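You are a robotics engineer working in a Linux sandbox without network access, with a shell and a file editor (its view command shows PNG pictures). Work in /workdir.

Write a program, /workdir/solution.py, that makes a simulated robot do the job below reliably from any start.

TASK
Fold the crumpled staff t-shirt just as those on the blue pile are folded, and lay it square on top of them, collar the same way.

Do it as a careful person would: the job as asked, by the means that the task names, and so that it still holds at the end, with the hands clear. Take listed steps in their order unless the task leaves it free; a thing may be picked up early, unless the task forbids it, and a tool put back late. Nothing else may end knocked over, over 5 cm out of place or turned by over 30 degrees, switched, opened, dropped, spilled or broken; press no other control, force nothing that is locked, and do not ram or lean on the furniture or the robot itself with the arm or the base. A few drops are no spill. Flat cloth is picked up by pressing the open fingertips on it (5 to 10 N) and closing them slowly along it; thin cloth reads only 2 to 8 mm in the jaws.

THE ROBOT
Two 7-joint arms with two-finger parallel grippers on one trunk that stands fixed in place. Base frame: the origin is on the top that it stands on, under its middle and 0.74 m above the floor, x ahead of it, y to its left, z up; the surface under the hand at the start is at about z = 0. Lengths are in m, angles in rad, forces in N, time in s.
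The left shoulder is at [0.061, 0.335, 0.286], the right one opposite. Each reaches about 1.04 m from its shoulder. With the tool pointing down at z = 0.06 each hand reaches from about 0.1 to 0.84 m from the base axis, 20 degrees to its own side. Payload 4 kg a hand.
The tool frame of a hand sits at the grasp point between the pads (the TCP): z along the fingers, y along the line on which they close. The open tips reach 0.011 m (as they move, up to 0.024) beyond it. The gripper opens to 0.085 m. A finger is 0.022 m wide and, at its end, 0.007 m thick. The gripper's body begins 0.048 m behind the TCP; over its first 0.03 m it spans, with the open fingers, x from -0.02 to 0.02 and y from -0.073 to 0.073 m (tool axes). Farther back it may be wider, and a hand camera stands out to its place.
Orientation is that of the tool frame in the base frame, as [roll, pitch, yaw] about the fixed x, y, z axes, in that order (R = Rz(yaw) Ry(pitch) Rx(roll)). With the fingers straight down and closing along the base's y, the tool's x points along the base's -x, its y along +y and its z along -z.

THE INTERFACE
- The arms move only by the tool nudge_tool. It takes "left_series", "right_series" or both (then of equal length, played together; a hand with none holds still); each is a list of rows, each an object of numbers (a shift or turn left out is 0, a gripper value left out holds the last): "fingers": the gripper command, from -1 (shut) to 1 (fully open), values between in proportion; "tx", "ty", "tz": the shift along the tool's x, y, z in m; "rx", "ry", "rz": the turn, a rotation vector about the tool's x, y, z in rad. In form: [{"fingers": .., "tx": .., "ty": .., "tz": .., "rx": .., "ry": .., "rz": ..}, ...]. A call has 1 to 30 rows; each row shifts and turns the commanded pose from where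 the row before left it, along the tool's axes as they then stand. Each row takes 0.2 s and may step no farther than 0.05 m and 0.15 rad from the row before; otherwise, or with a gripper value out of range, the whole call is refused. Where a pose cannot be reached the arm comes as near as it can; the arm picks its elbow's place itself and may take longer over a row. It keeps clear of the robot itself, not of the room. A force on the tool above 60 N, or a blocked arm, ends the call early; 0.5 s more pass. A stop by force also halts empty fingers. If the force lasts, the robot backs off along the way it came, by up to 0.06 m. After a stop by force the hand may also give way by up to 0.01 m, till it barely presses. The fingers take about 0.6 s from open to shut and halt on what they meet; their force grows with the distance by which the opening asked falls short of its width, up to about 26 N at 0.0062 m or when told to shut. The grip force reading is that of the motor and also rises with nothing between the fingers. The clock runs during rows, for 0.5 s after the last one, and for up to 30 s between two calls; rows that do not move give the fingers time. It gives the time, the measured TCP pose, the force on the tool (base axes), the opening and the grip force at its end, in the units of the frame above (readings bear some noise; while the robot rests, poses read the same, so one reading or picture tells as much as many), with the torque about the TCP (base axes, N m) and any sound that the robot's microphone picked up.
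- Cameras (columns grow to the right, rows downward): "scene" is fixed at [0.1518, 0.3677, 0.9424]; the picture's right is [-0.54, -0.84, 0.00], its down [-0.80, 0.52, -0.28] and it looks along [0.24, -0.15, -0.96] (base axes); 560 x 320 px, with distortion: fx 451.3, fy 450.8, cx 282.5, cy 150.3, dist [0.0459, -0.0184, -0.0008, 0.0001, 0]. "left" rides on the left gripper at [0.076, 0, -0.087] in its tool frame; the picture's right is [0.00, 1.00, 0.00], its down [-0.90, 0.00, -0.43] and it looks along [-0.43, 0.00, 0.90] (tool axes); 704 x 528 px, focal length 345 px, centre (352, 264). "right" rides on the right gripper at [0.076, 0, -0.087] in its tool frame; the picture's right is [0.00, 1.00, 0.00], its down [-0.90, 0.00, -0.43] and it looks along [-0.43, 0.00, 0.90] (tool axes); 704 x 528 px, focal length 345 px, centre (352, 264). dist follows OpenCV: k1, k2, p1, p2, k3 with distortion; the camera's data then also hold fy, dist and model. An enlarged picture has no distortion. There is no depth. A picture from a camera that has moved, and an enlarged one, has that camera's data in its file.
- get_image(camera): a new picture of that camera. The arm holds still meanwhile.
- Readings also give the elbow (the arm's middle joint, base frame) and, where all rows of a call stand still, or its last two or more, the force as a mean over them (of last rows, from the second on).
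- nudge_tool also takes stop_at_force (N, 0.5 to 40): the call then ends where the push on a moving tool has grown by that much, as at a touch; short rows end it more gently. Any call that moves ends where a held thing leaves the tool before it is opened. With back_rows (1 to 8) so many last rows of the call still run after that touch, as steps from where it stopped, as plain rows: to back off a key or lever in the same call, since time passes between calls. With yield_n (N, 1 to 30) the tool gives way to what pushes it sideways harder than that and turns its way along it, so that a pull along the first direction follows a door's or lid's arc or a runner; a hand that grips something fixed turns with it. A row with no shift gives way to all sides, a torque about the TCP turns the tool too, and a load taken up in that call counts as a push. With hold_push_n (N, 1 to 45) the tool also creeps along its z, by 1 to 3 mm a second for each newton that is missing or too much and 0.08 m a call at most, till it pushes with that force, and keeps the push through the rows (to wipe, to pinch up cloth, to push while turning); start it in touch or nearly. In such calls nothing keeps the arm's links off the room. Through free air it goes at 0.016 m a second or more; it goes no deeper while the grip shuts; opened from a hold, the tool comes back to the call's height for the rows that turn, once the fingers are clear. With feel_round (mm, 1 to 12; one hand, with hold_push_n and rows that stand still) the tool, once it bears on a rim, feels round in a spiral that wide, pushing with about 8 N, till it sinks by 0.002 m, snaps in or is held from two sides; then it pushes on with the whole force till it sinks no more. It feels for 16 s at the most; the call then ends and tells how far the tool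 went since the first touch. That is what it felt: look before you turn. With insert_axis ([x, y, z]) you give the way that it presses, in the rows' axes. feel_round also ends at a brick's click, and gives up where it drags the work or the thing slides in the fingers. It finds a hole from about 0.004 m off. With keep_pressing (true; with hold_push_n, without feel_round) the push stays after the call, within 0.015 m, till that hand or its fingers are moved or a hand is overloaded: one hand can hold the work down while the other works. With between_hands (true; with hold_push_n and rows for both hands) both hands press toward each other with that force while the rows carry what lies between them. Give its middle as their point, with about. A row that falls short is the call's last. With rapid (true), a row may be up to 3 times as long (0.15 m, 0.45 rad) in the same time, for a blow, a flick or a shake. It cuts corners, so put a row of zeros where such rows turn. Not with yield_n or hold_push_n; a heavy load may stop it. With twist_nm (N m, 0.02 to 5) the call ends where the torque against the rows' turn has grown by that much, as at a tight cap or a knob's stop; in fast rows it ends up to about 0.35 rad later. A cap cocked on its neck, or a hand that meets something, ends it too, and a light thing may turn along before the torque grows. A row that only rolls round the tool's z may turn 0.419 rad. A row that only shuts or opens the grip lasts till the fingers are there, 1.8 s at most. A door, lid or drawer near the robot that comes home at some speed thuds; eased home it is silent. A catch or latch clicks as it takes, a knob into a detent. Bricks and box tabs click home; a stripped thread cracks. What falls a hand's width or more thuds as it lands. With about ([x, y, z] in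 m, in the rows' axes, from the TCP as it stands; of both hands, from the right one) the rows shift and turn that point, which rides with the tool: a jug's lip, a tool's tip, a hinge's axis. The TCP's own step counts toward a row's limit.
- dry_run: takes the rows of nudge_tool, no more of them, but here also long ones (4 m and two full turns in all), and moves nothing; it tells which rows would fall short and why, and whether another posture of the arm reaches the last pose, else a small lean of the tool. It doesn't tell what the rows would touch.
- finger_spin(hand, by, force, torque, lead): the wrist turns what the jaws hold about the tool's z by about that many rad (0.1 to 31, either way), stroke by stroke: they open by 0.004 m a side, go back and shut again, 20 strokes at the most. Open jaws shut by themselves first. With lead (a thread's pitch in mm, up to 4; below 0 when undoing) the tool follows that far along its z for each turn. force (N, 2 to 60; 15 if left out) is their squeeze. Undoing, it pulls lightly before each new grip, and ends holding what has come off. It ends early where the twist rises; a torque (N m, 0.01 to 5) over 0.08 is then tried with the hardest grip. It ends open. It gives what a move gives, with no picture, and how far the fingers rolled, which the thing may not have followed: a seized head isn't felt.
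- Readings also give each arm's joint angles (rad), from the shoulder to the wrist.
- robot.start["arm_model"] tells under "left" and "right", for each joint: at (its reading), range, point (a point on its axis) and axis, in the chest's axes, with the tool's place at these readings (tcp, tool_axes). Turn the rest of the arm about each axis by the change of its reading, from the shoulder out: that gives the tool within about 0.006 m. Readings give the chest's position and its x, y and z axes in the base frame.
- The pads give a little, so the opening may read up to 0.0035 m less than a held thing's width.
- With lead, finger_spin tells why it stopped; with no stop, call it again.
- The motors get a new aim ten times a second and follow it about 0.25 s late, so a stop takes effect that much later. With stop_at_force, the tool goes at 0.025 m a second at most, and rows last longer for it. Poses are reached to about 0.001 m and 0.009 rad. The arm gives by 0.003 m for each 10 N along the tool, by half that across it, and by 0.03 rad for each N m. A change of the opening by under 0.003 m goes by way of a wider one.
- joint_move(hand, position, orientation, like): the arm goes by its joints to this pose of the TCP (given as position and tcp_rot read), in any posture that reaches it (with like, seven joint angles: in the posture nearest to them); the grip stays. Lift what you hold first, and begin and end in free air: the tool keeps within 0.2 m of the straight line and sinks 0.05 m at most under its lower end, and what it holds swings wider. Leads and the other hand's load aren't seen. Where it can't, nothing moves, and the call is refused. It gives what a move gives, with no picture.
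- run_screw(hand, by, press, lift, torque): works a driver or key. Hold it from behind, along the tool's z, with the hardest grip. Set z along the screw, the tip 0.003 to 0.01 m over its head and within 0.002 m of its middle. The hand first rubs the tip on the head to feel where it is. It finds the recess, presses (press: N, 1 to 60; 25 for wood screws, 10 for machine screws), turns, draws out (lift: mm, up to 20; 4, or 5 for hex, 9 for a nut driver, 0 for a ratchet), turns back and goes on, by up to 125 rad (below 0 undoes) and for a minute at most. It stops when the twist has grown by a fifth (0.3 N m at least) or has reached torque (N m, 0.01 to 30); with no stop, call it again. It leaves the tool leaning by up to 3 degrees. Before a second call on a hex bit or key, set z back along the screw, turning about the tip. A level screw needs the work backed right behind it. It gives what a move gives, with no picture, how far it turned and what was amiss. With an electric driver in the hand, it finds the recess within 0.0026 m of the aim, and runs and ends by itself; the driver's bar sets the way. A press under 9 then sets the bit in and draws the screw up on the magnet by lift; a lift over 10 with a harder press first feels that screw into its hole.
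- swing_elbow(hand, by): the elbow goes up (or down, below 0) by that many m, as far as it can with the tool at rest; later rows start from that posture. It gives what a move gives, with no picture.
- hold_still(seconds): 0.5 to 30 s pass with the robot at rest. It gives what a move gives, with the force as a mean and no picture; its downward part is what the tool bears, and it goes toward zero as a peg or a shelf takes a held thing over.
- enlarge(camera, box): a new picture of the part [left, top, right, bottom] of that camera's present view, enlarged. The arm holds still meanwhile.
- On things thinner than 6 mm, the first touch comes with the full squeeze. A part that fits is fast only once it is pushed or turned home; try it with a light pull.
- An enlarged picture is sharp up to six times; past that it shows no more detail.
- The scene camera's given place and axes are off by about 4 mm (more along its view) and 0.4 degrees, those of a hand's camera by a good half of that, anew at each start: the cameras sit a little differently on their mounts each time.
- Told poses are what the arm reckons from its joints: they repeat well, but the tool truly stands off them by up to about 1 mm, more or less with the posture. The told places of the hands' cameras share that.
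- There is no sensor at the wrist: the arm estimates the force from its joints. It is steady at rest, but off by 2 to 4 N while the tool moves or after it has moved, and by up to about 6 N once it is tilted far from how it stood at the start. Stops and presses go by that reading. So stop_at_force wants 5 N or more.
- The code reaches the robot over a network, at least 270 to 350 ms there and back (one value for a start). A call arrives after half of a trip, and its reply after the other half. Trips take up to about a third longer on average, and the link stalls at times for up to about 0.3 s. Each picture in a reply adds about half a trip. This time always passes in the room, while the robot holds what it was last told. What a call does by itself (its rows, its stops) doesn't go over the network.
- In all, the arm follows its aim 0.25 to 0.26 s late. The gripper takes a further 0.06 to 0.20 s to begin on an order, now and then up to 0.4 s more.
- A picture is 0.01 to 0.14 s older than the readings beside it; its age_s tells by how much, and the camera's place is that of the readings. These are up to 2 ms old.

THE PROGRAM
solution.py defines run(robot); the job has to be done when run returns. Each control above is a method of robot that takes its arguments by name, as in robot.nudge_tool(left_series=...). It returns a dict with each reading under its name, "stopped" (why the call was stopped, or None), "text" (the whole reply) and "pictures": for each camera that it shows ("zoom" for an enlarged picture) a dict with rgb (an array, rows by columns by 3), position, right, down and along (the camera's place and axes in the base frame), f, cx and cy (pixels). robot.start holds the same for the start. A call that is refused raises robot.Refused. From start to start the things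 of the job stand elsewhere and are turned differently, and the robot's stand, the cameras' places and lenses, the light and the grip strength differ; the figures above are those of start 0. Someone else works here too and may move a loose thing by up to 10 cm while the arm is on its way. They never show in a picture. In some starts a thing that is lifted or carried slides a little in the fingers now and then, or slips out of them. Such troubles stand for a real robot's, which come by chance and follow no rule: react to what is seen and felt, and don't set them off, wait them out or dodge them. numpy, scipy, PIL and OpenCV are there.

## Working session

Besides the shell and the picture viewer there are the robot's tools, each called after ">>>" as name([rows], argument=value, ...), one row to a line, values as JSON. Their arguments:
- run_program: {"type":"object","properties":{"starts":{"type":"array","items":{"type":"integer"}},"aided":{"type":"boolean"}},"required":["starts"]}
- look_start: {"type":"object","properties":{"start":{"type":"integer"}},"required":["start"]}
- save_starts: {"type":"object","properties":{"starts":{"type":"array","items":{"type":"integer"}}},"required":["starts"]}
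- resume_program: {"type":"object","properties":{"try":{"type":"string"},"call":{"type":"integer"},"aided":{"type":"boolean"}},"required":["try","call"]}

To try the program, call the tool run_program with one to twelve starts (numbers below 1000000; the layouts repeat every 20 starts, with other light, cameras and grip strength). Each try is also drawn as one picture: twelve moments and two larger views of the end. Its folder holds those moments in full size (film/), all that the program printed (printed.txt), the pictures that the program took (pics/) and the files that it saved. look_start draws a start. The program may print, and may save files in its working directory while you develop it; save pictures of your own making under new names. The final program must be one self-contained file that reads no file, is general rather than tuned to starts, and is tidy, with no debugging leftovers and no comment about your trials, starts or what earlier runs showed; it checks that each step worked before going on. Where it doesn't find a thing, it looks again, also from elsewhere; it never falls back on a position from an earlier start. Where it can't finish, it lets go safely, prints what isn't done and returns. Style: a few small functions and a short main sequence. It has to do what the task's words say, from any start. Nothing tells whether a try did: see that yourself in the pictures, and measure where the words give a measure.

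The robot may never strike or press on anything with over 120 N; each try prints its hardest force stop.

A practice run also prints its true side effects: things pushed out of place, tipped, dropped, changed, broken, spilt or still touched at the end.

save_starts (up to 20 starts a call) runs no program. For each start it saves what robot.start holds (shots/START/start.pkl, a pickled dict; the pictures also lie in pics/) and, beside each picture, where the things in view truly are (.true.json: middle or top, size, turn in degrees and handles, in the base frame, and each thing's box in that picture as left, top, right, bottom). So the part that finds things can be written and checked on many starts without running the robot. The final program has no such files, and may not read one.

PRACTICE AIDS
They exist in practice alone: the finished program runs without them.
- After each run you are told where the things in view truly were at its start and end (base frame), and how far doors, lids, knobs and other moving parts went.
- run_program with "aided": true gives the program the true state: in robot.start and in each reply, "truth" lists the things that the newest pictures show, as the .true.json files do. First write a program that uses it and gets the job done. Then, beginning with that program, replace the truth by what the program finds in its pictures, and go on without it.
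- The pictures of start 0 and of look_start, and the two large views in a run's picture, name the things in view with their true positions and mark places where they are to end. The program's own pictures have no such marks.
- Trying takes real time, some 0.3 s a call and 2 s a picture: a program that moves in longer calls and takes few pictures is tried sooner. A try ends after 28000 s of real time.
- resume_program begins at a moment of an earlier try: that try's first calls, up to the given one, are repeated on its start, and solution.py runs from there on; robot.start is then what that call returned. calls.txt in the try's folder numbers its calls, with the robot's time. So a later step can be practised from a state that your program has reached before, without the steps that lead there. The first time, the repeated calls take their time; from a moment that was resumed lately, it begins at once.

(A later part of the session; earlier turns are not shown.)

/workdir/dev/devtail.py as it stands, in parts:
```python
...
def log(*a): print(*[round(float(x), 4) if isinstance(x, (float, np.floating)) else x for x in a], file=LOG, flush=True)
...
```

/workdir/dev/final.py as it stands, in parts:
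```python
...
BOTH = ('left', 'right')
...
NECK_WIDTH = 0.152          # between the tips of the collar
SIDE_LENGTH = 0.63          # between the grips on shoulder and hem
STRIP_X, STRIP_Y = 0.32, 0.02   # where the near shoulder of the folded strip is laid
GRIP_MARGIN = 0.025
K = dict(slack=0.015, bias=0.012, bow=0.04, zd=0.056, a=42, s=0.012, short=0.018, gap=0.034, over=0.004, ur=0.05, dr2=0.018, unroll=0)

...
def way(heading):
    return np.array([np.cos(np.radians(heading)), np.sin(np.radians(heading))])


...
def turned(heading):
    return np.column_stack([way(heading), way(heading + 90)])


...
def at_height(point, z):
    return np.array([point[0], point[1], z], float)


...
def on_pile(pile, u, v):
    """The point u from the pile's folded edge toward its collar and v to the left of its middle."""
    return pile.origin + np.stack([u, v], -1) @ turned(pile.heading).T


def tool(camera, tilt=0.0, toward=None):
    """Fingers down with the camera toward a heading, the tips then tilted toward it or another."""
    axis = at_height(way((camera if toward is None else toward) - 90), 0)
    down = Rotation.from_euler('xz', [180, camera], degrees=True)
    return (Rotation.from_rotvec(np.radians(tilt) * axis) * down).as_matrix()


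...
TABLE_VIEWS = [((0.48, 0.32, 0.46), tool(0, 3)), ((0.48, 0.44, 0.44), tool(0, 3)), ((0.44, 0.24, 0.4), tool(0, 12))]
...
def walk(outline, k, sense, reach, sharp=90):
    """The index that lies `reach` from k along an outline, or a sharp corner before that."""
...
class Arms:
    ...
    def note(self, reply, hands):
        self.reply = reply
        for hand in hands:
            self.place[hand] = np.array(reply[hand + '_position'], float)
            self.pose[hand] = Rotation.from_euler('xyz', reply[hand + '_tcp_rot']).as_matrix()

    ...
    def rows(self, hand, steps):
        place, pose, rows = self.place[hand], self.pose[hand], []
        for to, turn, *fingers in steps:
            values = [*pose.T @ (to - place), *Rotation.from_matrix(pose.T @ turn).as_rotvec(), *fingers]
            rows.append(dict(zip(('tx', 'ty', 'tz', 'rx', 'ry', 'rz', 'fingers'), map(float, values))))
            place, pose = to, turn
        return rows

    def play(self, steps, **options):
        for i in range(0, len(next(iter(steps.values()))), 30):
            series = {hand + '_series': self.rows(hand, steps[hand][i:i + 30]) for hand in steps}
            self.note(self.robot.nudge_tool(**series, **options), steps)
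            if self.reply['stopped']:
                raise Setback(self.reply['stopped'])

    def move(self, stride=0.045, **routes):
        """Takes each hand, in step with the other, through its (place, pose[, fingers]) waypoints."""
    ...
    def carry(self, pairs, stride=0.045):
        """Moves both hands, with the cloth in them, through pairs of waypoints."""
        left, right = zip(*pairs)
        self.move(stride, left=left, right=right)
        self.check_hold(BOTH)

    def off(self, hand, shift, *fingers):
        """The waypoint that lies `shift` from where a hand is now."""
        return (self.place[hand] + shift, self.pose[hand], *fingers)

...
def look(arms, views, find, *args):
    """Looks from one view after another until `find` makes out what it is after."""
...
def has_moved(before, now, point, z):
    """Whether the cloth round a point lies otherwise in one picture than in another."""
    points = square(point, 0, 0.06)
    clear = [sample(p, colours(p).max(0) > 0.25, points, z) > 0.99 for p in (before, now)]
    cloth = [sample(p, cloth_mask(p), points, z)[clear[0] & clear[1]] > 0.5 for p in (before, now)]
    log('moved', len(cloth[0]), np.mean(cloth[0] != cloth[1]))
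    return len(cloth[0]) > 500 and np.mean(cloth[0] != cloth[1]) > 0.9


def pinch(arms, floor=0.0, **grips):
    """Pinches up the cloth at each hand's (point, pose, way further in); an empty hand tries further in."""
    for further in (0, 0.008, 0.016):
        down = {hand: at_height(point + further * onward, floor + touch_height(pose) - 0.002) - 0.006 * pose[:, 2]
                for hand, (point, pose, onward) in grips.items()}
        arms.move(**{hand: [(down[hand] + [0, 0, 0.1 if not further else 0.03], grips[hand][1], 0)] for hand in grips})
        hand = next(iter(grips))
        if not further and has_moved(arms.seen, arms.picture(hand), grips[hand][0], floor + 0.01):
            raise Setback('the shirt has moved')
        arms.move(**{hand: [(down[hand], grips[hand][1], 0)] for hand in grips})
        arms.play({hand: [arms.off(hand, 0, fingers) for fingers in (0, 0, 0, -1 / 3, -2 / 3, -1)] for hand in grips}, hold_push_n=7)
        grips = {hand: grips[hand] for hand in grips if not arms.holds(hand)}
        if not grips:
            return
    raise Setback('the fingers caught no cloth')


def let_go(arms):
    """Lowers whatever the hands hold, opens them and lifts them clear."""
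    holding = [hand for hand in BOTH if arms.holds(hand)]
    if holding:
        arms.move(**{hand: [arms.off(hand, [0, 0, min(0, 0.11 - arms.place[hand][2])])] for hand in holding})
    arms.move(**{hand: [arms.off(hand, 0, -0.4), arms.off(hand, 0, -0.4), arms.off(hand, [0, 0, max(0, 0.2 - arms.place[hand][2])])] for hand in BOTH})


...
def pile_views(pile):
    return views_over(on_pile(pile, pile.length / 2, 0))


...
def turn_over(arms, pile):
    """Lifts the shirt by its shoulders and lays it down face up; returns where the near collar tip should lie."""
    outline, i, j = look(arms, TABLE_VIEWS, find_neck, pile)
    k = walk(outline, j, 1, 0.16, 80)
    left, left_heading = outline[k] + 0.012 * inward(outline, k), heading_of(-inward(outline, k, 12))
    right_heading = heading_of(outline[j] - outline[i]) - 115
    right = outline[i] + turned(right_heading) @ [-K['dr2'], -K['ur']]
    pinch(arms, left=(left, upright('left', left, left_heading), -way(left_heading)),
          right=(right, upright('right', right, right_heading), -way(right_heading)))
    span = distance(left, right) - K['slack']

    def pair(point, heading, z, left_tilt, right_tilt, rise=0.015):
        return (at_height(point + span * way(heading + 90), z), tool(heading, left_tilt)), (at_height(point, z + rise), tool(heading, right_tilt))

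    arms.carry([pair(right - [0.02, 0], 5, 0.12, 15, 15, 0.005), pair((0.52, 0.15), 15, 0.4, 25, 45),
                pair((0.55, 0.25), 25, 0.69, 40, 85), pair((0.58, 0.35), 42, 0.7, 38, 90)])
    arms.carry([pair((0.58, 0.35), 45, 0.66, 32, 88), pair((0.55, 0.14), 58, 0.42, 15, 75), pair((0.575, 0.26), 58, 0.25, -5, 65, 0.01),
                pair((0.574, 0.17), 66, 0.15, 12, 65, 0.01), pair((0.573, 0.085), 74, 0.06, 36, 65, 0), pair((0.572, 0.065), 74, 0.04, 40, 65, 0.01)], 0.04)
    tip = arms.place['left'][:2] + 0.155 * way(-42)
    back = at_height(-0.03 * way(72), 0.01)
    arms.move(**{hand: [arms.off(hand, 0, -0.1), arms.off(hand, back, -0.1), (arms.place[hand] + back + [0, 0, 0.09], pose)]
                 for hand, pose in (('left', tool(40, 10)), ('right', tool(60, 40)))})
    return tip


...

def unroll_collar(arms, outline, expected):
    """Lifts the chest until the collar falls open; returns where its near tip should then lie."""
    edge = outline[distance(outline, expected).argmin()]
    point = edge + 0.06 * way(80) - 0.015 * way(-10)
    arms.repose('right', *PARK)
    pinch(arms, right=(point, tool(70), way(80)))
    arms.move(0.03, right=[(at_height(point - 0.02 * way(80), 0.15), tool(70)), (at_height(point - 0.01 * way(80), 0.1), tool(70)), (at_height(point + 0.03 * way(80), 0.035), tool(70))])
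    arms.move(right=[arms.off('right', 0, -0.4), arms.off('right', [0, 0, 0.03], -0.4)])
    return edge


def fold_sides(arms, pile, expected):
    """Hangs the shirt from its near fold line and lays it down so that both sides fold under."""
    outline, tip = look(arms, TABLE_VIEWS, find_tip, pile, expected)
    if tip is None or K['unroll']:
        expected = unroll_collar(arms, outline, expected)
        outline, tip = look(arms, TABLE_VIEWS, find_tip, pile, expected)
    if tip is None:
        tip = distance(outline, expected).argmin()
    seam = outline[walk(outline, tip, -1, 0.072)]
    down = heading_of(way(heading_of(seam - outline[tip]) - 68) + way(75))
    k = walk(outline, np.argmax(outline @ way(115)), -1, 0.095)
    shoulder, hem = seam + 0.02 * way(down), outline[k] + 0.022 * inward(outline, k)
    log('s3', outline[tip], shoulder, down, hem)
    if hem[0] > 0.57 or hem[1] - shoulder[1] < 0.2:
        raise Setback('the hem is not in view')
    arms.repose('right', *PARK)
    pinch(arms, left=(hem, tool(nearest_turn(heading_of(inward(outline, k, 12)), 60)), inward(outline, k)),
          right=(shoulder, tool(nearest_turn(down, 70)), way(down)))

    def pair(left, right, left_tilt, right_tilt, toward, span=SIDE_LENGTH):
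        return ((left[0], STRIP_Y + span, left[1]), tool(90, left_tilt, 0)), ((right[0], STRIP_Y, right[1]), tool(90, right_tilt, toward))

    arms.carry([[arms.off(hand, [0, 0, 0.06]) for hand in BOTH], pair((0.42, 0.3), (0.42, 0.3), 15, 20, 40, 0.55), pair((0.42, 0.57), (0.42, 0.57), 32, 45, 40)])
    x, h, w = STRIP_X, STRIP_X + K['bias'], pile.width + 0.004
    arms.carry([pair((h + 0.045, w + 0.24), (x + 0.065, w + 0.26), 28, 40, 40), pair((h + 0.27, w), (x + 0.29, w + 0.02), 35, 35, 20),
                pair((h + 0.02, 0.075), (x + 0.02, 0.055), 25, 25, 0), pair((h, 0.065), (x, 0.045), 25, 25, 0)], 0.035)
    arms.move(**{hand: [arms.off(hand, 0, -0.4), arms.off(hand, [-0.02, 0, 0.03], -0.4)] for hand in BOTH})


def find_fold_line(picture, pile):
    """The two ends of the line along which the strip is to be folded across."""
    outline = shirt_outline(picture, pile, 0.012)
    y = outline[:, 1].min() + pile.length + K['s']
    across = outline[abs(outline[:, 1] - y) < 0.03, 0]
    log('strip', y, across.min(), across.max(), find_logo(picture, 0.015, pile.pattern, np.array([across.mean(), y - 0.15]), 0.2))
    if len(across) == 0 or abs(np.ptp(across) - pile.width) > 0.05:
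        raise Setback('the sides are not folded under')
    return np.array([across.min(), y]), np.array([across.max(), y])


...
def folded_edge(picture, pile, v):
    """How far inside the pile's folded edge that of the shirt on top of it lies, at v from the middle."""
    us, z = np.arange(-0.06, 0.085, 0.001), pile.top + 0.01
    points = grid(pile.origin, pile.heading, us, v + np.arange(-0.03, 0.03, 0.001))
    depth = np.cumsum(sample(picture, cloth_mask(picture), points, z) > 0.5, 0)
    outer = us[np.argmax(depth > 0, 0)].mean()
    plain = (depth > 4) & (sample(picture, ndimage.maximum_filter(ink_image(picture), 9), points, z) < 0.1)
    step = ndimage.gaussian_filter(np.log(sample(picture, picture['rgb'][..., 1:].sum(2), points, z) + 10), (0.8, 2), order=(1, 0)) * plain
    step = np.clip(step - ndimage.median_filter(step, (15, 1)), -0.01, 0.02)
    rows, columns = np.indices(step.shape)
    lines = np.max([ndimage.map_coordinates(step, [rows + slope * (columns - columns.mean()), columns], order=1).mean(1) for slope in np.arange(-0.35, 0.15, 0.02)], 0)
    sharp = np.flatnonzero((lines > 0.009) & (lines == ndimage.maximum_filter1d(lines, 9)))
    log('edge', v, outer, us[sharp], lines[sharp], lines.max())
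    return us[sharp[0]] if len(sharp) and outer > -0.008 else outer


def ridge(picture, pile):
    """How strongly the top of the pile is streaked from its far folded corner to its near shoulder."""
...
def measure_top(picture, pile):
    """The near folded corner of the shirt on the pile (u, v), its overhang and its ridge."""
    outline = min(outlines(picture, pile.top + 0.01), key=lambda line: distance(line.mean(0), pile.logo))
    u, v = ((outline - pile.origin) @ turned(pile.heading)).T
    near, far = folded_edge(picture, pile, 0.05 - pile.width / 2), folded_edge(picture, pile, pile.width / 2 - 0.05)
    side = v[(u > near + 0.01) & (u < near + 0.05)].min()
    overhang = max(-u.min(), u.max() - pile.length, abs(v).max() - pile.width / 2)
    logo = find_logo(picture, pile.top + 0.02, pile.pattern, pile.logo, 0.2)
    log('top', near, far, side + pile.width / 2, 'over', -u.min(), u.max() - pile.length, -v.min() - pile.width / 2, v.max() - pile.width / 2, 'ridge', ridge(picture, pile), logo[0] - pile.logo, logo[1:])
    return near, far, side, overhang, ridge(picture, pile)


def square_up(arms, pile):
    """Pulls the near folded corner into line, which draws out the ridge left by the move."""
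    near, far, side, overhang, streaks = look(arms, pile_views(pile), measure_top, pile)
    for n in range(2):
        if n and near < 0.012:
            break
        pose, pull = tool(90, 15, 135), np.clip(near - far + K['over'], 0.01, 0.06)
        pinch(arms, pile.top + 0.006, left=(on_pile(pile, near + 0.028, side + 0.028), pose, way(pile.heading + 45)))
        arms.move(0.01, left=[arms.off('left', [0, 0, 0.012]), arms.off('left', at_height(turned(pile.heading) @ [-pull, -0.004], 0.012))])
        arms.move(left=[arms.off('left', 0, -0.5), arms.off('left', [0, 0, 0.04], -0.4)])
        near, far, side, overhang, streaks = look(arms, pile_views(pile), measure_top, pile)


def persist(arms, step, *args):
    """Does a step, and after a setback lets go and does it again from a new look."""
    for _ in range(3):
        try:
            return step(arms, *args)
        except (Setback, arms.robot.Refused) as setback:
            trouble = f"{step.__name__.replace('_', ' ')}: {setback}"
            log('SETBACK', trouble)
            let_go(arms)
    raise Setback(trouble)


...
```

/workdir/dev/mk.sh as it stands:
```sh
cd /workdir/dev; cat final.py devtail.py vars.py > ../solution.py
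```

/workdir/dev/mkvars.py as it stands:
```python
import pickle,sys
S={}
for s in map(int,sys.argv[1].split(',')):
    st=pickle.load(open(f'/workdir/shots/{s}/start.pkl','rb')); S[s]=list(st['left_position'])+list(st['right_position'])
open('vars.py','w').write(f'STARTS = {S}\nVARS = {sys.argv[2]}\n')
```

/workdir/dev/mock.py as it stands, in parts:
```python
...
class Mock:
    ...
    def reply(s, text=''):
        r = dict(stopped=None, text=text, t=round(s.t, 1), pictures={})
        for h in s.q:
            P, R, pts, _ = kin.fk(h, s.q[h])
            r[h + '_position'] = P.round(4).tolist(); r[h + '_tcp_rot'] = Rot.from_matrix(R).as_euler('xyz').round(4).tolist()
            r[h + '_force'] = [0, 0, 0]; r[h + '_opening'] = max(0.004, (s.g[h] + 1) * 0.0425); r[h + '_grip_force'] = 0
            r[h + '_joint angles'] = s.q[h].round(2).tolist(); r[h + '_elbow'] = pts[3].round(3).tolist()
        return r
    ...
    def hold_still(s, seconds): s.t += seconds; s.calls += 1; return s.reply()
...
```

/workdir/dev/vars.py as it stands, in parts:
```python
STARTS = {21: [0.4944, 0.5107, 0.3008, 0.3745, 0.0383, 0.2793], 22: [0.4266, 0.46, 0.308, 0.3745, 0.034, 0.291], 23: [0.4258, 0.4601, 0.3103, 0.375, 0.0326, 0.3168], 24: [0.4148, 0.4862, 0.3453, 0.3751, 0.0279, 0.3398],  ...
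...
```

```bash
cd /workdir/dev; cp final.py old/final_016.py; python3 - <<'EOF'
s=open('final.py').read()
def rep(a,b):
    global s
    assert s.count(a)==1,(s.count(a),a)
    s=s.replace(a,b)
rep("K = dict(slack=0.015, bias=0.012, bow=0.04, zd=0.056, a=42, s=0.012, short=0.018, gap=0.034, over=0.004, ur=0.05, dr2=0.018, unroll=0)",
    "K = dict(slack=0.0, bias=0.008, bow=0.045, zd=0.062, a=42, s=0.012, short=0.018, gap=0.034, ur=0.05, dr2=0.018, wl=-0.02, wr=-0.007, seam=0.066, hem=0.095, close=0)")
rep("SIDE_LENGTH = 0.63          # between the grips on shoulder and hem","SIDE_LENGTH = 0.6           # at least, between the grips on shoulder and hem")
rep("""        for i in range(0, len(next(iter(steps.values()))), 30):
            series = {hand + '_series': self.rows(hand, steps[hand][i:i + 30]) for hand in steps}
""","""        n = len(next(iter(steps.values())))
        for part in np.array_split(range(n), -(-n // 18)):
            series = {hand + '_series': self.rows(hand, [steps[hand][i] for i in part]) for hand in steps}
""")
rep("> 500 and np.mean(cloth[0] != cloth[1]) > 0.9","> 500 and np.mean(cloth[0] != cloth[1]) > 0.35")
rep("""        arms.play({hand: [arms.off(hand, 0, fingers) for fingers in (0, 0, 0, -1 / 3, -2 / 3, -1)] for hand in grips}, hold_push_n=7)
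""","""        for series in [[(0, 0, 0, -1 / 3), (-2 / 3, -1)], [(0, 0, 0), (-1,)], [(0, 0, 0, -0.5), (-1,)]][K['close']]:
            arms.play({hand: [arms.off(hand, 0, fingers) for fingers in series] for hand in grips}, hold_push_n=7)
""")
rep("""    arms.carry([pair(right - [0.02, 0], 5, 0.12, 15, 15, 0.005), pair((0.52, 0.15), 15, 0.4, 25, 45),
                pair((0.55, 0.25), 25, 0.69, 40, 85), pair((0.58, 0.35), 42, 0.7, 38, 90)])
    arms.carry([pair((0.58, 0.35), 45, 0.66, 32, 88), pair((0.55, 0.14), 58, 0.42, 15, 75), pair((0.575, 0.26), 58, 0.25, -5, 65, 0.01),
                pair((0.574, 0.17), 66, 0.15, 12, 65, 0.01), pair((0.573, 0.085), 74, 0.06, 36, 65, 0), pair((0.572, 0.065), 74, 0.04, 40, 65, 0.01)], 0.04)
""","""    arms.carry([pair(right - [0.02, 0], 5, 0.12, 15, 15, 0.005), pair((0.52, 0.15), 15, 0.4, 25, 45)])
    arms.carry([pair((0.55, 0.25), 25, 0.69, 40, 85), pair((0.58, 0.35), 42, 0.7, 38, 90)])
    arms.carry([pair((0.58, 0.35), 45, 0.66, 32, 88), pair((0.55, 0.14), 58, 0.42, 15, 75), pair((0.575, 0.26), 58, 0.25, -5, 65, 0.01)], 0.04)
    arms.carry([pair((0.574, 0.17), 66, 0.15, 12, 65, 0.01), pair((0.573, 0.085), 74, 0.06, 36, 65, 0), pair((0.572, 0.065), 74, 0.04, 40, 65, 0.01)], 0.04)
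""")
a=s.index("def unroll_collar"); b=s.index("def fold_sides")
s=s[:a]+'''def draw_taut(arms):
    """Draws the left hand away from the right until the cloth between them pulls; returns how far apart they are."""
    for _ in range(4):
        if arms.reply['right_force'][1] - arms.reply['left_force'][1] > 5.5:
            break
        arms.move(left=[arms.off('left', [0, 0.01, 0])])
        log('   T', arms.reply['right_force'][1], arms.reply['left_force'][1])
    return arms.place['left'][1] - arms.place['right'][1]


'''+s[b:]
rep("""    if tip is None or K['unroll']:
        expected = unroll_collar(arms, outline, expected)
        outline, tip = look(arms, TABLE_VIEWS, find_tip, pile, expected)
""","")
rep("seam = outline[walk(outline, tip, -1, 0.072)]","seam = outline[walk(outline, tip, -1, K['seam'])]")
rep("np.argmax(outline @ way(115)), -1, 0.095)","np.argmax(outline @ way(115)), -1, K['hem'])")
rep("""    def pair(left, right, left_tilt, right_tilt, toward, span=SIDE_LENGTH):
        return ((left[0], STRIP_Y + span, left[1]), tool(90, left_tilt, 0)), ((right[0], STRIP_Y, right[1]), tool(90, right_tilt, toward))

    arms.carry([[arms.off(hand, [0, 0, 0.06]) for hand in BOTH], pair((0.42, 0.3), (0.42, 0.3), 15, 20, 40, 0.55), pair((0.42, 0.57), (0.42, 0.57), 32, 45, 40)])
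    x, h, w = STRIP_X, STRIP_X + K['bias'], pile.width + 0.004
    arms.carry([pair((h + 0.045, w + 0.24), (x + 0.065, w + 0.26), 28, 40, 40), pair((h + 0.27, w), (x + 0.29, w + 0.02), 35, 35, 20),
                pair((h + 0.02, 0.075), (x + 0.02, 0.055), 25, 25, 0), pair((h, 0.065), (x, 0.045), 25, 25, 0)], 0.035)
""","""    def pair(span, left, right, left_tilt, right_tilt, toward):
        return ((left[0], STRIP_Y + span, left[1]), tool(90, left_tilt, 0)), ((right[0], STRIP_Y, right[1]), tool(90, right_tilt, toward))

    arms.carry([[arms.off(hand, [0, 0, 0.06]) for hand in BOTH], pair(0.55, (0.42, 0.3), (0.42, 0.3), 15, 20, 40), pair(SIDE_LENGTH, (0.42, 0.57), (0.42, 0.57), 32, 45, 40)])
    span, x, h, wl, wr = draw_taut(arms), STRIP_X, STRIP_X + K['bias'], pile.width + K['wl'], pile.width + K['wr']
    arms.carry([pair(span, (h + 0.045, wl + 0.265), (x + 0.06, wr + 0.265), 28, 40, 40), pair(span, (h + wl - 0.02, wl), (x + wr - 0.02, wr), 35, 35, 20)], 0.035)
    arms.carry([pair(span, (h + 0.02, 0.075), (x + 0.02, 0.055), 25, 25, 0), pair(span, (h, 0.065), (x, 0.045), 25, 25, 0)], 0.035)
""")
rep("abs(np.ptp(across) - pile.width) > 0.05","abs(np.ptp(across) - pile.width + 0.02) > 0.05")
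rep("(lines > 0.009)","(lines > 0.0135)")
rep("""    return near, far, side, overhang, ridge(picture, pile)
""","""    return near, side, overhang, ridge(picture, pile), logo[1] - pile.heading
""")
a=s.index("    near, far, side, overhang, streaks = look(arms, pile_views(pile), measure_top, pile)\n    for n"); b=s.index("def persist")
s=s[:a]+'''    near, side, overhang, streaks, twist = look(arms, pile_views(pile), measure_top, pile)
    for n in range(2):
        if (streaks < 2.5 or twist < 1.5) and near < 0.02:
            break
        pose, pull = tool(90, 15, 135), np.clip(near - 0.005, 0.01, 0.06)
        pinch(arms, pile.top + 0.011, left=(on_pile(pile, near + 0.028, max(side + 0.028, 0.02 - pile.width / 2)), pose, way(pile.heading + 45)))
        arms.move(0.01, left=[arms.off('left', [0, 0, 0.012]), arms.off('left', at_height(turned(pile.heading) @ [-pull, 0], 0.012))])
        arms.move(left=[arms.off('left', 0, -0.5), arms.off('left', [0, 0, 0.04], -0.4)])
        near, side, overhang, streaks, twist = look(arms, pile_views(pile), measure_top, pile)


'''+s[b:]
rep('''    """Lowers whatever the hands hold, opens them and lifts them clear."""
''','''    """Lowers whatever the hands hold, opens them and lifts them clear."""
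    arms.note(arms.robot.hold_still(seconds=0.5), BOTH)
''')
open('final.py','w').write(s)
EOF
python3 mkvars.py 33 "[{}]" 2>&1 | tail -1; ls /workdir/shots | sort -n | tr '\n' ' '
```

```text
FileNotFoundError: [Errno 2] No such file or directory: '/workdir/shots/33/start.pkl'
0 1 2 3 4 5 6 7 8 9 10 11 12 13 14 15 16 17 18 19 20 21 22 23 24 25 26 27 28 29 30 31 32 40 60 80 100 120 140 160 180 200 220 
```

>>> save_starts(starts=[33,34,35,36,37,38,39,41,42,43,44,45,46,47,48,49,50,51,52,53])

```text
shots/33: start.pkl, pics/000_scene.true.json, pics/000_right.true.json, pics/000_left.true.json
shots/34: start.pkl, pics/000_scene.true.json, pics/000_right.true.json, pics/000_left.true.json
shots/35: start.pkl, pics/000_scene.true.json, pics/000_right.true.json, pics/000_left.true.json
shots/36: start.pkl, pics/000_scene.true.json, pics/000_right.true.json, pics/000_left.true.json
shots/37: start.pkl, pics/000_scene.true.json, pics/000_right.true.json, pics/000_left.true.json
shots/38: start.pkl, pics/000_scene.true.json, pics/000_right.true.json, pics/000_left.true.json
shots/39: start.pkl, pics/000_scene.true.json, pics/000_right.true.json, pics/000_left.true.json
shots/41: start.pkl, pics/000_scene.true.json, pics/000_right.true.json, pics/000_left.true.json
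shots/42: start.pkl, pics/000_scene.true.json, pics/000_right.true.json, pics/000_left.true.json
shots/43: start.pkl, pics/000_scene.true.json, pics/000_right.true.json, pics/000_left.true.json
shots/44: start.pkl, pics/000_scene.true.json, pics/000_right.true.json, pics/000_left.true.json
shots/45: start.pkl, pics/000_scene.true.json, pics/000_right.true.json, pics/000_left.true.json
shots/46: start.pkl, pics/000_scene.true.json, pics/000_right.true.json, pics/000_left.true.json
shots/47: start.pkl, pics/000_scene.true.json, pics/000_right.true.json, pics/000_left.true.json
shots/48: start.pkl, pics/000_scene.true.json, pics/000_right.true.json, pics/000_left.true.json
shots/49: start.pkl, pics/000_scene.true.json, pics/000_right.true.json, pics/000_left.true.json
shots/50: start.pkl, pics/000_scene.true.json, pics/000_right.true.json, pics/000_left.true.json
shots/51: start.pkl, pics/000_scene.true.json, pics/000_right.true.json, pics/000_left.true.json
shots/52: start.pkl, pics/000_scene.true.json, pics/000_right.true.json, pics/000_left.true.json
shots/53: start.pkl, pics/000_scene.true.json, pics/000_right.true.json, pics/000_left.true.json
```

```bash
cd /workdir/dev; python3 mkvars.py 33,34,35,36,37,38,39,41,47,48,50,52 "[dict(slack=0.003),dict(slack=-0.006),dict(slack=-0.015),dict(slack=0.003,close=2),dict(slack=-0.006,close=2),dict(slack=-0.006,close=1)]"; sh mk.sh; python3 mock.py 33 36 38; tail -32 /tmp/mock/log.txt | cut -c1-200
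```

```text
=== start 33
sim time 149
=== start 36
sim time 148
=== start 38
   WARN call 29 {'left j7': -3.01}
   WARN call 30 {'left j7': -3.0}
sim time 147
  [pinch/fold_onto_pile] real 4 t 102.7 | l [0.5553, 0.3452, 0.1365] F [0, 0, 0] o 0.0425 q [-0.1, 0.4, -0.0, 2.0, 0.0, 0.4, 0.0] | r [0.3265, 0.3446, 0.1359] F [0, 0, 0] o 0.0425 q [1.2, 1.1, 0.0, 0.
  pic h3
moved 3721 0.0
  [pinch/fold_onto_pile] real 4 t 104.7 | l [0.5553, 0.3452, 0.0365] F [0, 0, 0] o 0.0425 q [-0.1, 0.7, -0.0, 2.0, 0.0, 0.1, 0.0] | r [0.3265, 0.3447, 0.036] F [0, 0, 0] o 0.0425 q [1.2, 1.2, 0.0, 0.7
  [pinch/fold_onto_pile] real 4 t 106.1 | l [0.5553, 0.3452, 0.0365] F [0, 0, 0] o 0.0425 q [-0.1, 0.7, -0.0, 2.0, 0.0, 0.1, 0.0] | r [0.3265, 0.3447, 0.036] F [0, 0, 0] o 0.0425 q [1.3, 1.2, 0.0, 0.7
  [pinch/fold_onto_pile] real 4 t 107.2 | l [0.5553, 0.3452, 0.0365] F [0, 0, 0] o 0.004 q [-0.1, 0.7, -0.0, 2.0, 0.0, 0.1, 0.0] | r [0.3265, 0.3447, 0.036] F [0, 0, 0] o 0.004 q [1.3, 1.2, 0.0, 0.7, 
  [fold_onto_pile/<module>] real 4 t 110.4 | l [0.5573, 0.0952, 0.225] F [0, 0, 0] o 0.004 q [0.4, 0.4, -0.1, 1.7, -0.0, 0.6, -0.4] | r [0.3275, 0.0952, 0.225] F [0, 0, 0] o 0.004 q [0.9, 0.4, -0.1, 1
  [fold_onto_pile/<module>] real 4 t 114.5 | l [0.5574, 0.55, 0.085] F [0, 0, 0] o 0.004 q [-0.7, 0.7, -0.2, 1.9, -0.2, 0.3, 0.7] | r [0.3274, 0.55, 0.085] F [0, 0, 0] o 0.004 q [1.2, 1.3, -0.0, 0.7, 
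  [fold_onto_pile/<module>] real 4 t 117.5 | l [0.3958, 0.7039, 0.085] F [0, 0, 0] o 0.004 q [-0.7, 0.6, 0.2, 1.9, -0.3, 0.5, 0.4] | r [0.225, 0.55, 0.085] F [0, 0, 0] o 0.004 q [1.2, 1.2, -0.4, 0.8, 
  [fold_onto_pile/<module>] real 4 t 120.5 | r [0.4014, 0.2943, 0.2357] F [0, 0, 0] o 0.085 q [0.8, 0.8, -0.4, 1.1, 0.2, 0.9, -0.2] 
  [fold_onto_pile/<module>] real 4 t 123.4 | r [0.4601, -0.08, 0.3] F [0, 0, 0] o 0.085 q [0.4, 0.4, -0.3, 1.4, 0.1, 1.4, -0.0] 
  [fold_onto_pile/<module>] real 4 t 126.4 | l [0.2263, 0.8491, 0.1013] F [0, 0, 0] o 0.004 q [-1.1, 0.6, 0.2, 1.9, -0.4, 0.2, 0.5] 
  [fold_onto_pile/<module>] real 4 t 129.3 | l [0.0313, 0.9077, 0.1013] F [0, 0, 0] o 0.004 q [-1.6, 0.7, -0.1, 2.2, -0.4, -0.5, 0.4] 
  [fold_onto_pile/<module>] real 4 t 131.5 | l [0.1032, 0.8009, 0.2193] F [0, 0, 0] o 0.085 q [-0.8, 0.4, 1.0, 1.8, -0.5, 0.8, 0.4] 
  [look/square_up] real 4 t 133.6 | l [0.1891, 0.744, 0.39] F [0, 0, 0] o 0.085 q [-0.3, 0.2, 1.1, 1.5, -0.2, 1.4, -0.1] 
  pic v4
edge -0.0907 0.0061 [0.035] [0.02] 0.02
edge 0.0907 -0.0013 [] [] 0.0086
top 0.035 -0.0013 -0.001 over 0.0061 0.0202 0.0179 0.0114 ridge 10.1249 [0.038 0.006] (10.0, 0.9033389)
  [pinch/square_up] real 5 t 136.2 | l [0.0773, 0.686, 0.1818] F [0, 0, 0] o 0.0425 q [-0.4, 0.3, 1.1, 2.2, -0.1, 0.7, 0.0] 
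  pic h4
moved 3721 0.0
  [pinch/square_up] real 5 t 138.1 | l [0.0774, 0.6861, 0.0819] F [0, 0, 0] o 0.0425 q [-0.8, 0.5, 0.7, 2.3, -0.4, 0.3, 0.2] 
  [pinch/square_up] real 5 t 139.5 | l [0.0774, 0.6861, 0.0819] F [0, 0, 0] o 0.0425 q [-0.8, 0.5, 0.7, 2.3, -0.4, 0.3, 0.2] 
  [pinch/square_up] real 5 t 140.6 | l [0.0774, 0.6861, 0.0819] F [0, 0, 0] o 0.004 q [-0.8, 0.5, 0.7, 2.3, -0.4, 0.3, 0.2] 
  [square_up/<module>] real 6 t 142.7 | l [0.0474, 0.686, 0.0939] F [0, 0, 0] o 0.004 q [-0.9, 0.5, 0.8, 2.3, -0.4, 0.3, 0.3] 
  [square_up/<module>] real 6 t 143.9 | l [0.0474, 0.686, 0.1339] F [0, 0, 0] o 0.025500000000000002 q [-0.7, 0.4, 0.9, 2.3, -0.3, 0.5, 0.2] 
  [look/square_up] real 6 t 146.3 | l [0.1892, 0.7439, 0.39] F [0, 0, 0] o 0.085 q [-0.3, 0.2, 1.1, 1.5, -0.2, 1.4, -0.1] 
  pic v4b
edge -0.0907 -0.0112 [] [] 0.011
edge 0.0907 -0.0068 [] [] 0.008
top -0.0112 -0.0068 0.0001 over 0.012 0.0152 0.0291 0.0119 ridge 0.094 [ 0.008 -0.008] (-7.5, 0.95560354)
```

>>> run_program(starts=[33,34,35,36,37,38,39,41,47,48,50,52])

```text
start 33: the program ran to its end; ended at 217 s after 76 calls; force stops 0; side effects: none; picture: runs/018_start33/film.png
truly, at the start (base frame, m): crumpled staff t-shirt middle [0.268, 0.446, 0.022], its own corners (two of the hem, then the upper outer ends) [[0.164, 0.546, 0.002], [0.148, 0.414, 0.001], [0.157, 0.561, 0.025], [0.356, 0.45, 0.027]], the middle of its top edge [0.479, 0.534, 0.002], 27% lying open; folded staff t-shirt middle [0.195, 0.802, 0.029], turned -89.0 degrees
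truly, at the end (base frame, m): crumpled staff t-shirt middle [0.182, 0.787, 0.054], its own corners (two of the hem, then the upper outer ends) [[0.316, 0.802, 0.044], [0.271, 0.735, 0.047], [0.248, 0.832, 0.063], [0.238, 0.734, 0.051]], the middle of its top edge [0.38, 0.801, 0.051], 28% lying open; folded staff t-shirt middle [0.192, 0.804, 0.029], turned -89.0 degrees; folded staff t-shirt middle [0.2, 0.795, 0.009], turned -91.0 degrees

start 34: the program ran to its end; ended at 214 s after 76 calls; force stops 0; side effects: none; picture: runs/018_start34/film.png
truly, at the start (base frame, m): crumpled staff t-shirt middle [0.295, 0.473, 0.021], its own corners (two of the hem, then the upper outer ends) [[0.196, 0.579, 0.002], [0.173, 0.448, 0.001], [0.191, 0.594, 0.025], [0.383, 0.472, 0.027]], the middle of its top edge [0.51, 0.549, 0.002], 27% lying open; folded staff t-shirt middle [0.195, 0.802, 0.029], turned -89.0 degrees
truly, at the end (base frame, m): crumpled staff t-shirt middle [0.18, 0.8, 0.052], its own corners (two of the hem, then the upper outer ends) [[0.313, 0.855, 0.051], [0.329, 0.744, 0.044], [0.257, 0.857, 0.054], [0.223, 0.763, 0.048]], the middle of its top edge [0.358, 0.79, 0.041], 28% lying open; folded staff t-shirt middle [0.192, 0.805, 0.029], turned -89.0 degrees; folded staff t-shirt middle [0.2, 0.795, 0.009], turned -91.0 degrees

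start 35: the program ran to its end; ended at 216 s after 76 calls; force stops 0; side effects: none; picture: runs/018_start35/film.png
truly, at the start (base frame, m): crumpled staff t-shirt middle [0.279, 0.435, 0.021], its own corners (two of the hem, then the upper outer ends) [[0.199, 0.556, 0.002], [0.154, 0.43, 0.001], [0.196, 0.571, 0.025], [0.366, 0.42, 0.027]], the middle of its top edge [0.504, 0.475, 0.002], 27% lying open; folded staff t-shirt middle [0.195, 0.802, 0.029], turned -89.0 degrees; folded staff t-shirt middle [0.201, 0.794, 0.009], turned -91.0 degrees
truly, at the end (base frame, m): crumpled staff t-shirt middle [0.187, 0.807, 0.052], its own corners (two of the hem, then the upper outer ends) [[0.321, 0.877, 0.053], [0.319, 0.739, 0.047], [0.255, 0.852, 0.056], [0.26, 0.771, 0.046]], the middle of its top edge [0.362, 0.82, 0.041], 28% lying open; folded staff t-shirt middle [0.195, 0.802, 0.029], turned -89.0 degrees; folded staff t-shirt middle [0.201, 0.794, 0.009], turned -91.0 degrees

start 36: the program ran to its end; ended at 209 s after 80 calls; force stops 0; side effects: none; picture: runs/018_start36/film.png
truly, at the start (base frame, m): crumpled staff t-shirt middle [0.26, 0.445, 0.022], its own corners (two of the hem, then the upper outer ends) [[0.151, 0.54, 0.002], [0.142, 0.407, 0.001], [0.144, 0.554, 0.025], [0.348, 0.453, 0.027]], the middle of its top edge [0.467, 0.543, 0.002], 27% lying open
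truly, at the end (base frame, m): crumpled staff t-shirt middle [0.183, 0.811, 0.052], its own corners (two of the hem, then the upper outer ends) [[0.303, 0.896, 0.046], [0.304, 0.729, 0.045], [0.253, 0.857, 0.049], [0.247, 0.769, 0.065]], the middle of its top edge [0.373, 0.835, 0.041], 29% lying open; folded staff t-shirt middle [0.193, 0.803, 0.029], turned -88.0 degrees; folded staff t-shirt middle [0.201, 0.795, 0.009], turned -91.0 degrees

start 37: the program ran to its end; ended at 179 s after 65 calls; force stops 0; side effects: none; picture: runs/018_start37/film.png
truly, at the start (base frame, m): crumpled staff t-shirt middle [0.262, 0.469, 0.021], its own corners (two of the hem, then the upper outer ends) [[0.158, 0.569, 0.002], [0.142, 0.437, 0.001], [0.151, 0.584, 0.025], [0.35, 0.473, 0.027]], the middle of its top edge [0.473, 0.557, 0.002], 27% lying open
truly, at the end (base frame, m): crumpled staff t-shirt middle [0.173, 0.77, 0.052], its own corners (two of the hem, then the upper outer ends) [[0.313, 0.812, 0.044], [0.297, 0.669, 0.045], [0.245, 0.816, 0.058], [0.232, 0.724, 0.044]], the middle of its top edge [0.351, 0.754, 0.041], 28% lying open; folded staff t-shirt middle [0.192, 0.804, 0.029], turned -88.0 degrees; folded staff t-shirt middle [0.201, 0.795, 0.009], turned -91.0 degrees

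start 38: the program ran to its end; ended at 201 s after 73 calls; force stops 0; side effects: none; picture: runs/018_start38/film.png
truly, at the start (base frame, m): crumpled staff t-shirt middle [0.286, 0.455, 0.021], its own corners (two of the hem, then the upper outer ends) [[0.181, 0.554, 0.002], [0.166, 0.422, 0.001], [0.175, 0.569, 0.025], [0.374, 0.459, 0.027]], the middle of its top edge [0.497, 0.544, 0.002], 27% lying open
truly, at the end (base frame, m): crumpled staff t-shirt middle [0.195, 0.786, 0.053], its own corners (two of the hem, then the upper outer ends) [[0.321, 0.86, 0.047], [0.298, 0.744, 0.047], [0.294, 0.794, 0.051], [0.26, 0.753, 0.057]], the middle of its top edge [0.384, 0.795, 0.041], 29% lying open; folded staff t-shirt middle [0.195, 0.802, 0.029], turned -89.0 degrees; folded staff t-shirt middle [0.201, 0.794, 0.009], turned -91.0 degrees

start 39: the program ran to its end; ended at 194 s after 76 calls; force stops 0; side effects: none; picture: runs/018_start39/film.png
truly, at the start (base frame, m): crumpled staff t-shirt middle [0.258, 0.474, 0.021], its own corners (two of the hem, then the upper outer ends) [[0.158, 0.579, 0.002], [0.136, 0.448, 0.001], [0.152, 0.594, 0.025], [0.346, 0.474, 0.027]], the middle of its top edge [0.473, 0.553, 0.002], 26% lying open
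truly, at the end (base frame, m): crumpled staff t-shirt middle [0.187, 0.79, 0.052], its own corners (two of the hem, then the upper outer ends) [[0.307, 0.819, 0.05], [0.289, 0.736, 0.045], [0.25, 0.855, 0.057], [0.257, 0.747, 0.046]], the middle of its top edge [0.374, 0.801, 0.041], 29% lying open; folded staff t-shirt middle [0.195, 0.802, 0.029], turned -89.0 degrees; folded staff t-shirt middle [0.201, 0.794, 0.009], turned -91.0 degrees

start 41: the program ran to its end; ended at 212 s after 76 calls; force stops 0; side effects: none; picture: runs/018_start41/film.png
truly, at the start (base frame, m): crumpled staff t-shirt middle [0.264, 0.473, 0.021], its own corners (two of the hem, then the upper outer ends) [[0.158, 0.571, 0.002], [0.144, 0.439, 0.001], [0.151, 0.586, 0.025], [0.352, 0.479, 0.027]], the middle of its top edge [0.474, 0.565, 0.002], 27% lying open; folded staff t-shirt middle [0.195, 0.802, 0.029], turned -89.0 degrees
truly, at the end (base frame, m): crumpled staff t-shirt middle [0.191, 0.799, 0.054], its own corners (two of the hem, then the upper outer ends) [[0.306, 0.851, 0.047], [0.308, 0.741, 0.041], [0.266, 0.869, 0.06], [0.25, 0.757, 0.052]], the middle of its top edge [0.379, 0.796, 0.04], 28% lying open; folded staff t-shirt middle [0.193, 0.803, 0.029], turned -89.0 degrees; folded staff t-shirt middle [0.2, 0.794, 0.009], turned -92.0 degrees

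start 47: the program ran to its end; ended at 190 s after 67 calls; force stops 0; side effects: none; picture: runs/018_start47/film.png
truly, at the start (base frame, m): crumpled staff t-shirt middle [0.231, 0.472, 0.021], its own corners (two of the hem, then the upper outer ends) [[0.129, 0.575, 0.002], [0.11, 0.443, 0.001], [0.123, 0.589, 0.025], [0.319, 0.473, 0.027]], the middle of its top edge [0.444, 0.554, 0.002], 27% lying open; folded staff t-shirt middle [0.195, 0.802, 0.029], turned -89.0 degrees
truly, at the end (base frame, m): crumpled staff t-shirt middle [0.183, 0.797, 0.053], its own corners (two of the hem, then the upper outer ends) [[0.306, 0.875, 0.048], [0.329, 0.732, 0.044], [0.23, 0.862, 0.061], [0.25, 0.741, 0.049]], the middle of its top edge [0.352, 0.778, 0.041], 26% lying open; folded staff t-shirt middle [0.193, 0.803, 0.029], turned -88.0 degrees; folded staff t-shirt middle [0.201, 0.795, 0.009], turned -91.0 degrees

start 48: the program ran to its end; ended at 199 s after 79 calls; force stops 0; side effects: none; picture: runs/018_start48/film.png
truly, at the start (base frame, m): crumpled staff t-shirt middle [0.289, 0.446, 0.021], its own corners (two of the hem, then the upper outer ends) [[0.204, 0.563, 0.002], [0.166, 0.435, 0.001], [0.2, 0.578, 0.025], [0.377, 0.435, 0.027]], the middle of its top edge [0.513, 0.497, 0.002], 27% lying open
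truly, at the end (base frame, m): crumpled staff t-shirt middle [0.179, 0.797, 0.053], its own corners (two of the hem, then the upper outer ends) [[0.302, 0.836, 0.047], [0.293, 0.711, 0.043], [0.254, 0.835, 0.052], [0.262, 0.746, 0.044]], the middle of its top edge [0.356, 0.795, 0.041], 28% lying open; folded staff t-shirt middle [0.195, 0.802, 0.029], turned -89.0 degrees; folded staff t-shirt middle [0.201, 0.794, 0.009], turned -91.0 degrees

start 50: the program ran to its end; ended at 258 s after 98 calls; force stops 0; side effects: none; picture: runs/018_start50/film.png
truly, at the start (base frame, m): crumpled staff t-shirt middle [0.279, 0.462, 0.021], its own corners (two of the hem, then the upper outer ends) [[0.176, 0.563, 0.002], [0.158, 0.432, 0.001], [0.169, 0.578, 0.025], [0.367, 0.465, 0.027]], the middle of its top edge [0.491, 0.548, 0.002], 27% lying open; folded staff t-shirt middle [0.195, 0.802, 0.029], turned -89.0 degrees
truly, at the end (base frame, m): crumpled staff t-shirt middle [0.186, 0.749, 0.049], its own corners (two of the hem, then the upper outer ends) [[0.316, 0.795, 0.05], [0.251, 0.668, 0.045], [0.28, 0.802, 0.06], [0.274, 0.718, 0.046]], the middle of its top edge [0.387, 0.743, 0.034], 29% lying open; folded staff t-shirt middle [0.194, 0.803, 0.029], turned -88.0 degrees

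start 52: the program ran to its end; ended at 201 s after 73 calls; force stops 0; side effects: none; picture: runs/018_start52/film.png
truly, at the start (base frame, m): crumpled staff t-shirt middle [0.269, 0.48, 0.021], its own corners (two of the hem, then the upper outer ends) [[0.168, 0.584, 0.002], [0.148, 0.453, 0.001], [0.162, 0.599, 0.025], [0.357, 0.481, 0.027]], the middle of its top edge [0.483, 0.561, 0.002], 27% lying open; folded staff t-shirt middle [0.195, 0.802, 0.029], turned -89.0 degrees; folded staff t-shirt middle [0.201, 0.794, 0.009], turned -91.0 degrees
truly, at the end (base frame, m): crumpled staff t-shirt middle [0.18, 0.817, 0.056], its own corners (two of the hem, then the upper outer ends) [[0.313, 0.863, 0.042], [0.283, 0.759, 0.043], [0.26, 0.843, 0.065], [0.219, 0.761, 0.056]], the middle of its top edge [0.378, 0.819, 0.047], 27% lying open; folded staff t-shirt middle [0.193, 0.803, 0.029], turned -88.0 degrees; folded staff t-shirt middle [0.201, 0.795, 0.009], turned -91.0 degrees
```

```bash
cd /workdir/dev; python3 t4.py 018 'v2,v3,v4,v4*' 33,34,35,36 0.0016 1; cp o.png o1.png; python3 t4.py 018 'v2,v3,v4,v4*' 37,38,39,41 0.0016 1; cp o.png o2.png;  python3 t4.py 018 'v2,v3,v4,v4*' 47,48,50,52 0.0016 1; for s in 33 34 35 36 37 38 39 41 47 48 50 52; do echo == $s; grep -E '^(\{|strip|top|SETB|   T|tips)' ../runs/018_start$s/log.txt | cut -c1-200; tail -8 ../runs/018_start$s/log.txt | grep real | tail -1 | cut -c1-50; done
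```

```text
== 33
{'slack': 0.003}
tips [0.3749 0.0511] []
   T -0.3 -2.9
   T -0.2 -5.4
   T 0.8 -1.4
   T 0.2 -0.9
strip 0.3511 0.3153 0.5767 (array([0.4662, 0.2271]), -86.5, 0.9720799)
top 0.009 0.015 -0.0056 over 0.0003 0.0256 0.0193 0.0046 ridge 8.6784 [-0.012  0.022] (5.5, 0.9448133)
top 0.003 0.014 -0.0021 over 0.0014 0.0164 0.0191 0.0035 ridge 1.7412 [-0.014  0.02 ] (3.5, 0.96175855)
  [look/square_up] real 2953 t 215.9 | l [0.1943, 
== 34
{'slack': -0.006}
tips [0.3659 0.0518] [(array([0.3511, 0.0432]), 73.89885428683505)]
   T 4.9 0.0
   T 5.1 -0.1
   T 5.5 0.1
   T 6.4 -0.7
strip 0.3526 0.3085 0.5849 (array([0.4305, 0.2166]), -90.0, 0.96819776)
top 0.016 -0.0042 -0.001 over 0.0058 0.0165 0.0029 0.014 ridge 3.7039 [ 0.004 -0.012] (3.5, 0.96865416)
top 0.0049 -0.0051 0.0032 over 0.0061 0.0061 0.0081 0.0137 ridge 0.0106 [-0.008 -0.014] (-3.0, 0.9741133)
  [look/square_up] real 2888 t 213.2 | l [0.1957, 
== 35
{'slack': -0.015}
tips [0.3564 0.0536] [(array([0.3574, 0.0521]), 83.27283469201824)]
   T -1.0 -0.7
   T -0.7 1.4
   T -0.7 0.6
   T 1.4 -0.5
strip 0.3557 0.3071 0.5776 (array([0.4529, 0.2117]), -88.0, 0.96795964)
top 0.02 0.0002 0.0098 over 0.0036 0.0219 0.001 0.0108 ridge 3.0125 [0.018 0.02 ] (3.0, 0.9627113)
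top 0.0058 -0.0011 0.0102 over 0.0032 0.0116 0.0004 0.011 ridge 0.3941 [0.01  0.018] (-2.0, 0.9664942)
  [look/square_up] real 2906 t 215.3 | l [0.1954, 
== 36
{'slack': 0.003, 'close': 2}
tips [0.3929 0.0461] [(array([0.3895, 0.0626]), 74.09895568629992)]
   T 0.2 -0.7
   T 1.2 -1.6
   T 2.2 -0.8
   T 3.1 -4.0
strip 0.3585 0.3127 0.5776 (array([0.4483, 0.2145]), -90.0, 0.96849436)
top 0.018 -0.0068 0.006 over 0.0104 0.0233 -0.0013 0.017 ridge 3.7832 [0.02  0.024] (5.5, 0.95657796)
top 0.011 -0.0083 0.0058 over 0.0117 0.022 0.0026 0.0166 ridge 0.3613 [0.016 0.022] (2.5, 0.9657978)
  [look/square_up] real 2809 t 208.3 | l [0.1939, 
== 37
{'slack': -0.006, 'close': 2}
tips [0.3641 0.0539] [(array([0.3767, 0.0643]), 53.36194348940995)]
   T 1.4 -2.8
   T 2.5 -4.0
strip 0.332 0.3134 0.5786 (array([0.438, 0.204]), -90.0, 0.97264314)
top -0.0137 -0.0014 -0.0153 over 0.0144 0.0001 0.0484 -0.0006 ridge 7.1817 [-0.016 -0.024] (-1.5, 0.9339291)
  [look/square_up] real 2322 t 178.5 | l [0.1932, 
== 38
{'slack': -0.006, 'close': 1}
tips [0.3641 0.0536] []
   T 2.4 -4.3
strip 0.3535 0.3094 0.5726 (array([0.4437, 0.2095]), -90.0, 0.9747985)
top 0.028 0.0038 -0.0138 over -0.0031 0.035 0.0263 -0.0005 ridge 3.4287 [0.02  0.002] (6.5, 0.933733)
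top 0.015 0.0033 -0.0103 over -0.0025 0.0255 0.0345 -0.0017 ridge 0.4808 [ 0.01  -0.002] (-2.0, 0.96061605)
  [look/square_up] real 2755 t 200.3 | l [0.1951, 
== 39
{'slack': 0.003}
tips [0.374  0.0513] [(array([0.3799, 0.0457]), 62.428607364900444)]
   T 1.6 -0.5
   T 1.7 -0.8
   T 1.9 -1.8
   T 2.9 -2.6
strip 0.3526 0.3041 0.5804 (array([0.4344, 0.2086]), -88.0, 0.957794)
top 0.019 -0.0024 -0.0139 over 0.0043 0.0241 0.0153 0.0002 ridge 5.5465 [ 0.018 -0.002] (10.5, 0.9302011)
top 0.009 -0.0028 -0.0135 over 0.0043 0.0202 0.0168 0.0005 ridge 1.1661 [ 0.012 -0.006] (3.0, 0.9680759)
  [look/square_up] real 2513 t 192.9 | l [0.1912, 
== 41
{'slack': -0.006}
tips [0.3643 0.0537] [(array([0.3588, 0.0385]), 67.91639966224227)]
   T 0.4 -1.2
   T 0.7 -0.7
   T 1.2 -2.0
   T 2.3 -2.9
strip 0.3463 0.3057 0.58 (array([0.4329, 0.2063]), -86.5, 0.9608522)
top 0.039 0.0034 -0.0012 over -0.0014 0.0346 0.0092 0.0065 ridge 3.8571 [0.03  0.006] (17.5, 0.90833044)
top 0.014 0.0013 -0.0015 over -0.0001 0.0232 0.0149 0.0045 ridge 0.4532 [ 0.014 -0.006] (1.5, 0.96819097)
  [look/square_up] real 2839 t 211.3 | l [0.1915, 
== 47
{'slack': -0.015}
tips [0.3519 0.0567] [(array([0.3761, 0.0521]), 57.32953733705559)]
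   T 1.9 -0.2
   T 2.2 -1.3
   T 2.0 -2.7
   T 3.1 -3.2
strip 0.3646 0.3116 0.5728 (array([0.4302, 0.2266]), -96.0, 0.96742296)
top 0.0041 0.0004 0.0059 over 0.0015 0.014 0.0123 0.0095 ridge 3.3003 [ 0.004 -0.01 ] (-1.5, 0.9472102)
  [look/square_up] real 2585 t 189.6 | l [0.1944, 
== 48
{'slack': 0.003, 'close': 2}
tips [0.3723 0.0529] [(array([0.3801, 0.069 ]), 66.32919851957215)]
SETBACK fold sides: it found no way there; nothing moved
tips [0.3723 0.0529] [(array([0.3809, 0.0698]), 61.10527246875917)]
   T 3.3 -0.1
   T 4.3 -1.6
strip 0.3276 0.3092 0.5724 (array([0.4434, 0.1916]), -90.0, 0.97446567)
top 0.0037 -0.0008 0.0083 over 0.0015 0.0091 0.0161 0.0178 ridge 9.6398 [0.    0.008] (9.5, 0.89027405)
top -0.0032 -0.003 0.0086 over 0.0054 0.007 0.018 0.018 ridge 2.4405 [-0.006  0.002] (0.0, 0.9659211)
  [look/square_up] real 2701 t 198.9 | l [0.1942, 
== 50
{'slack': -0.006, 'close': 2}
tips [0.3609 0.0535] [(array([0.3573, 0.0318]), 68.33968283391732)]
   T -2.9 -3.5
   T -1.6 -3.1
   T -0.5 -5.7
   T 0.4 -4.6
strip 0.3496 0.3054 0.5915 (array([0.4343, 0.2076]), -86.5, 0.9506092)
SETBACK fold onto pile: stopped in row 3 (left hand): the held thing left the tool; the commanded pose is now the measured one
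strip 0.3616 0.3017 0.5882 (array([0.4302, 0.2176]), -88.0, 0.9665188)
top 0.022 0.01 -0.0154 over -0.0028 0.0341 0.0244 -0.0011 ridge 2.8464 [ 0.04  -0.012] (12.0, 0.9184466)
top -0.0007 0.0012 -0.0218 over 0.0035 0.0271 0.0445 -0.0012 ridge 3.3211 [ 0.02  -0.042] (8.5, 0.9144573)
top 0.017 0.0005 -0.024 over 0.0093 0.0257 0.0427 -0.0012 ridge 2.2712 [ 0.016 -0.044] (3.5, 0.943883)
  [look/square_up] real 3112 t 256.8 | l [0.1944, 
== 52
{'slack': -0.006, 'close': 1}
tips [0.3651 0.0521] []
   T 2.0 -3.9
strip 0.3078 0.3106 0.5746 (array([0.447 , 0.1738]), -85.5, 0.9609398)
top 0.022 0.0021 0.0041 over -0.0001 0.0235 0.0143 0.0225 ridge 7.1762 [-0.002  0.012] (16.5, 0.89806193)
top 0.004 -0.0038 0.0026 over 0.0048 0.0189 0.0126 0.0215 ridge 1.6021 [-0.008  0.006] (7.5, 0.9534008)
  [look/square_up] real 2645 t 199.9 | l [0.1966, 
```

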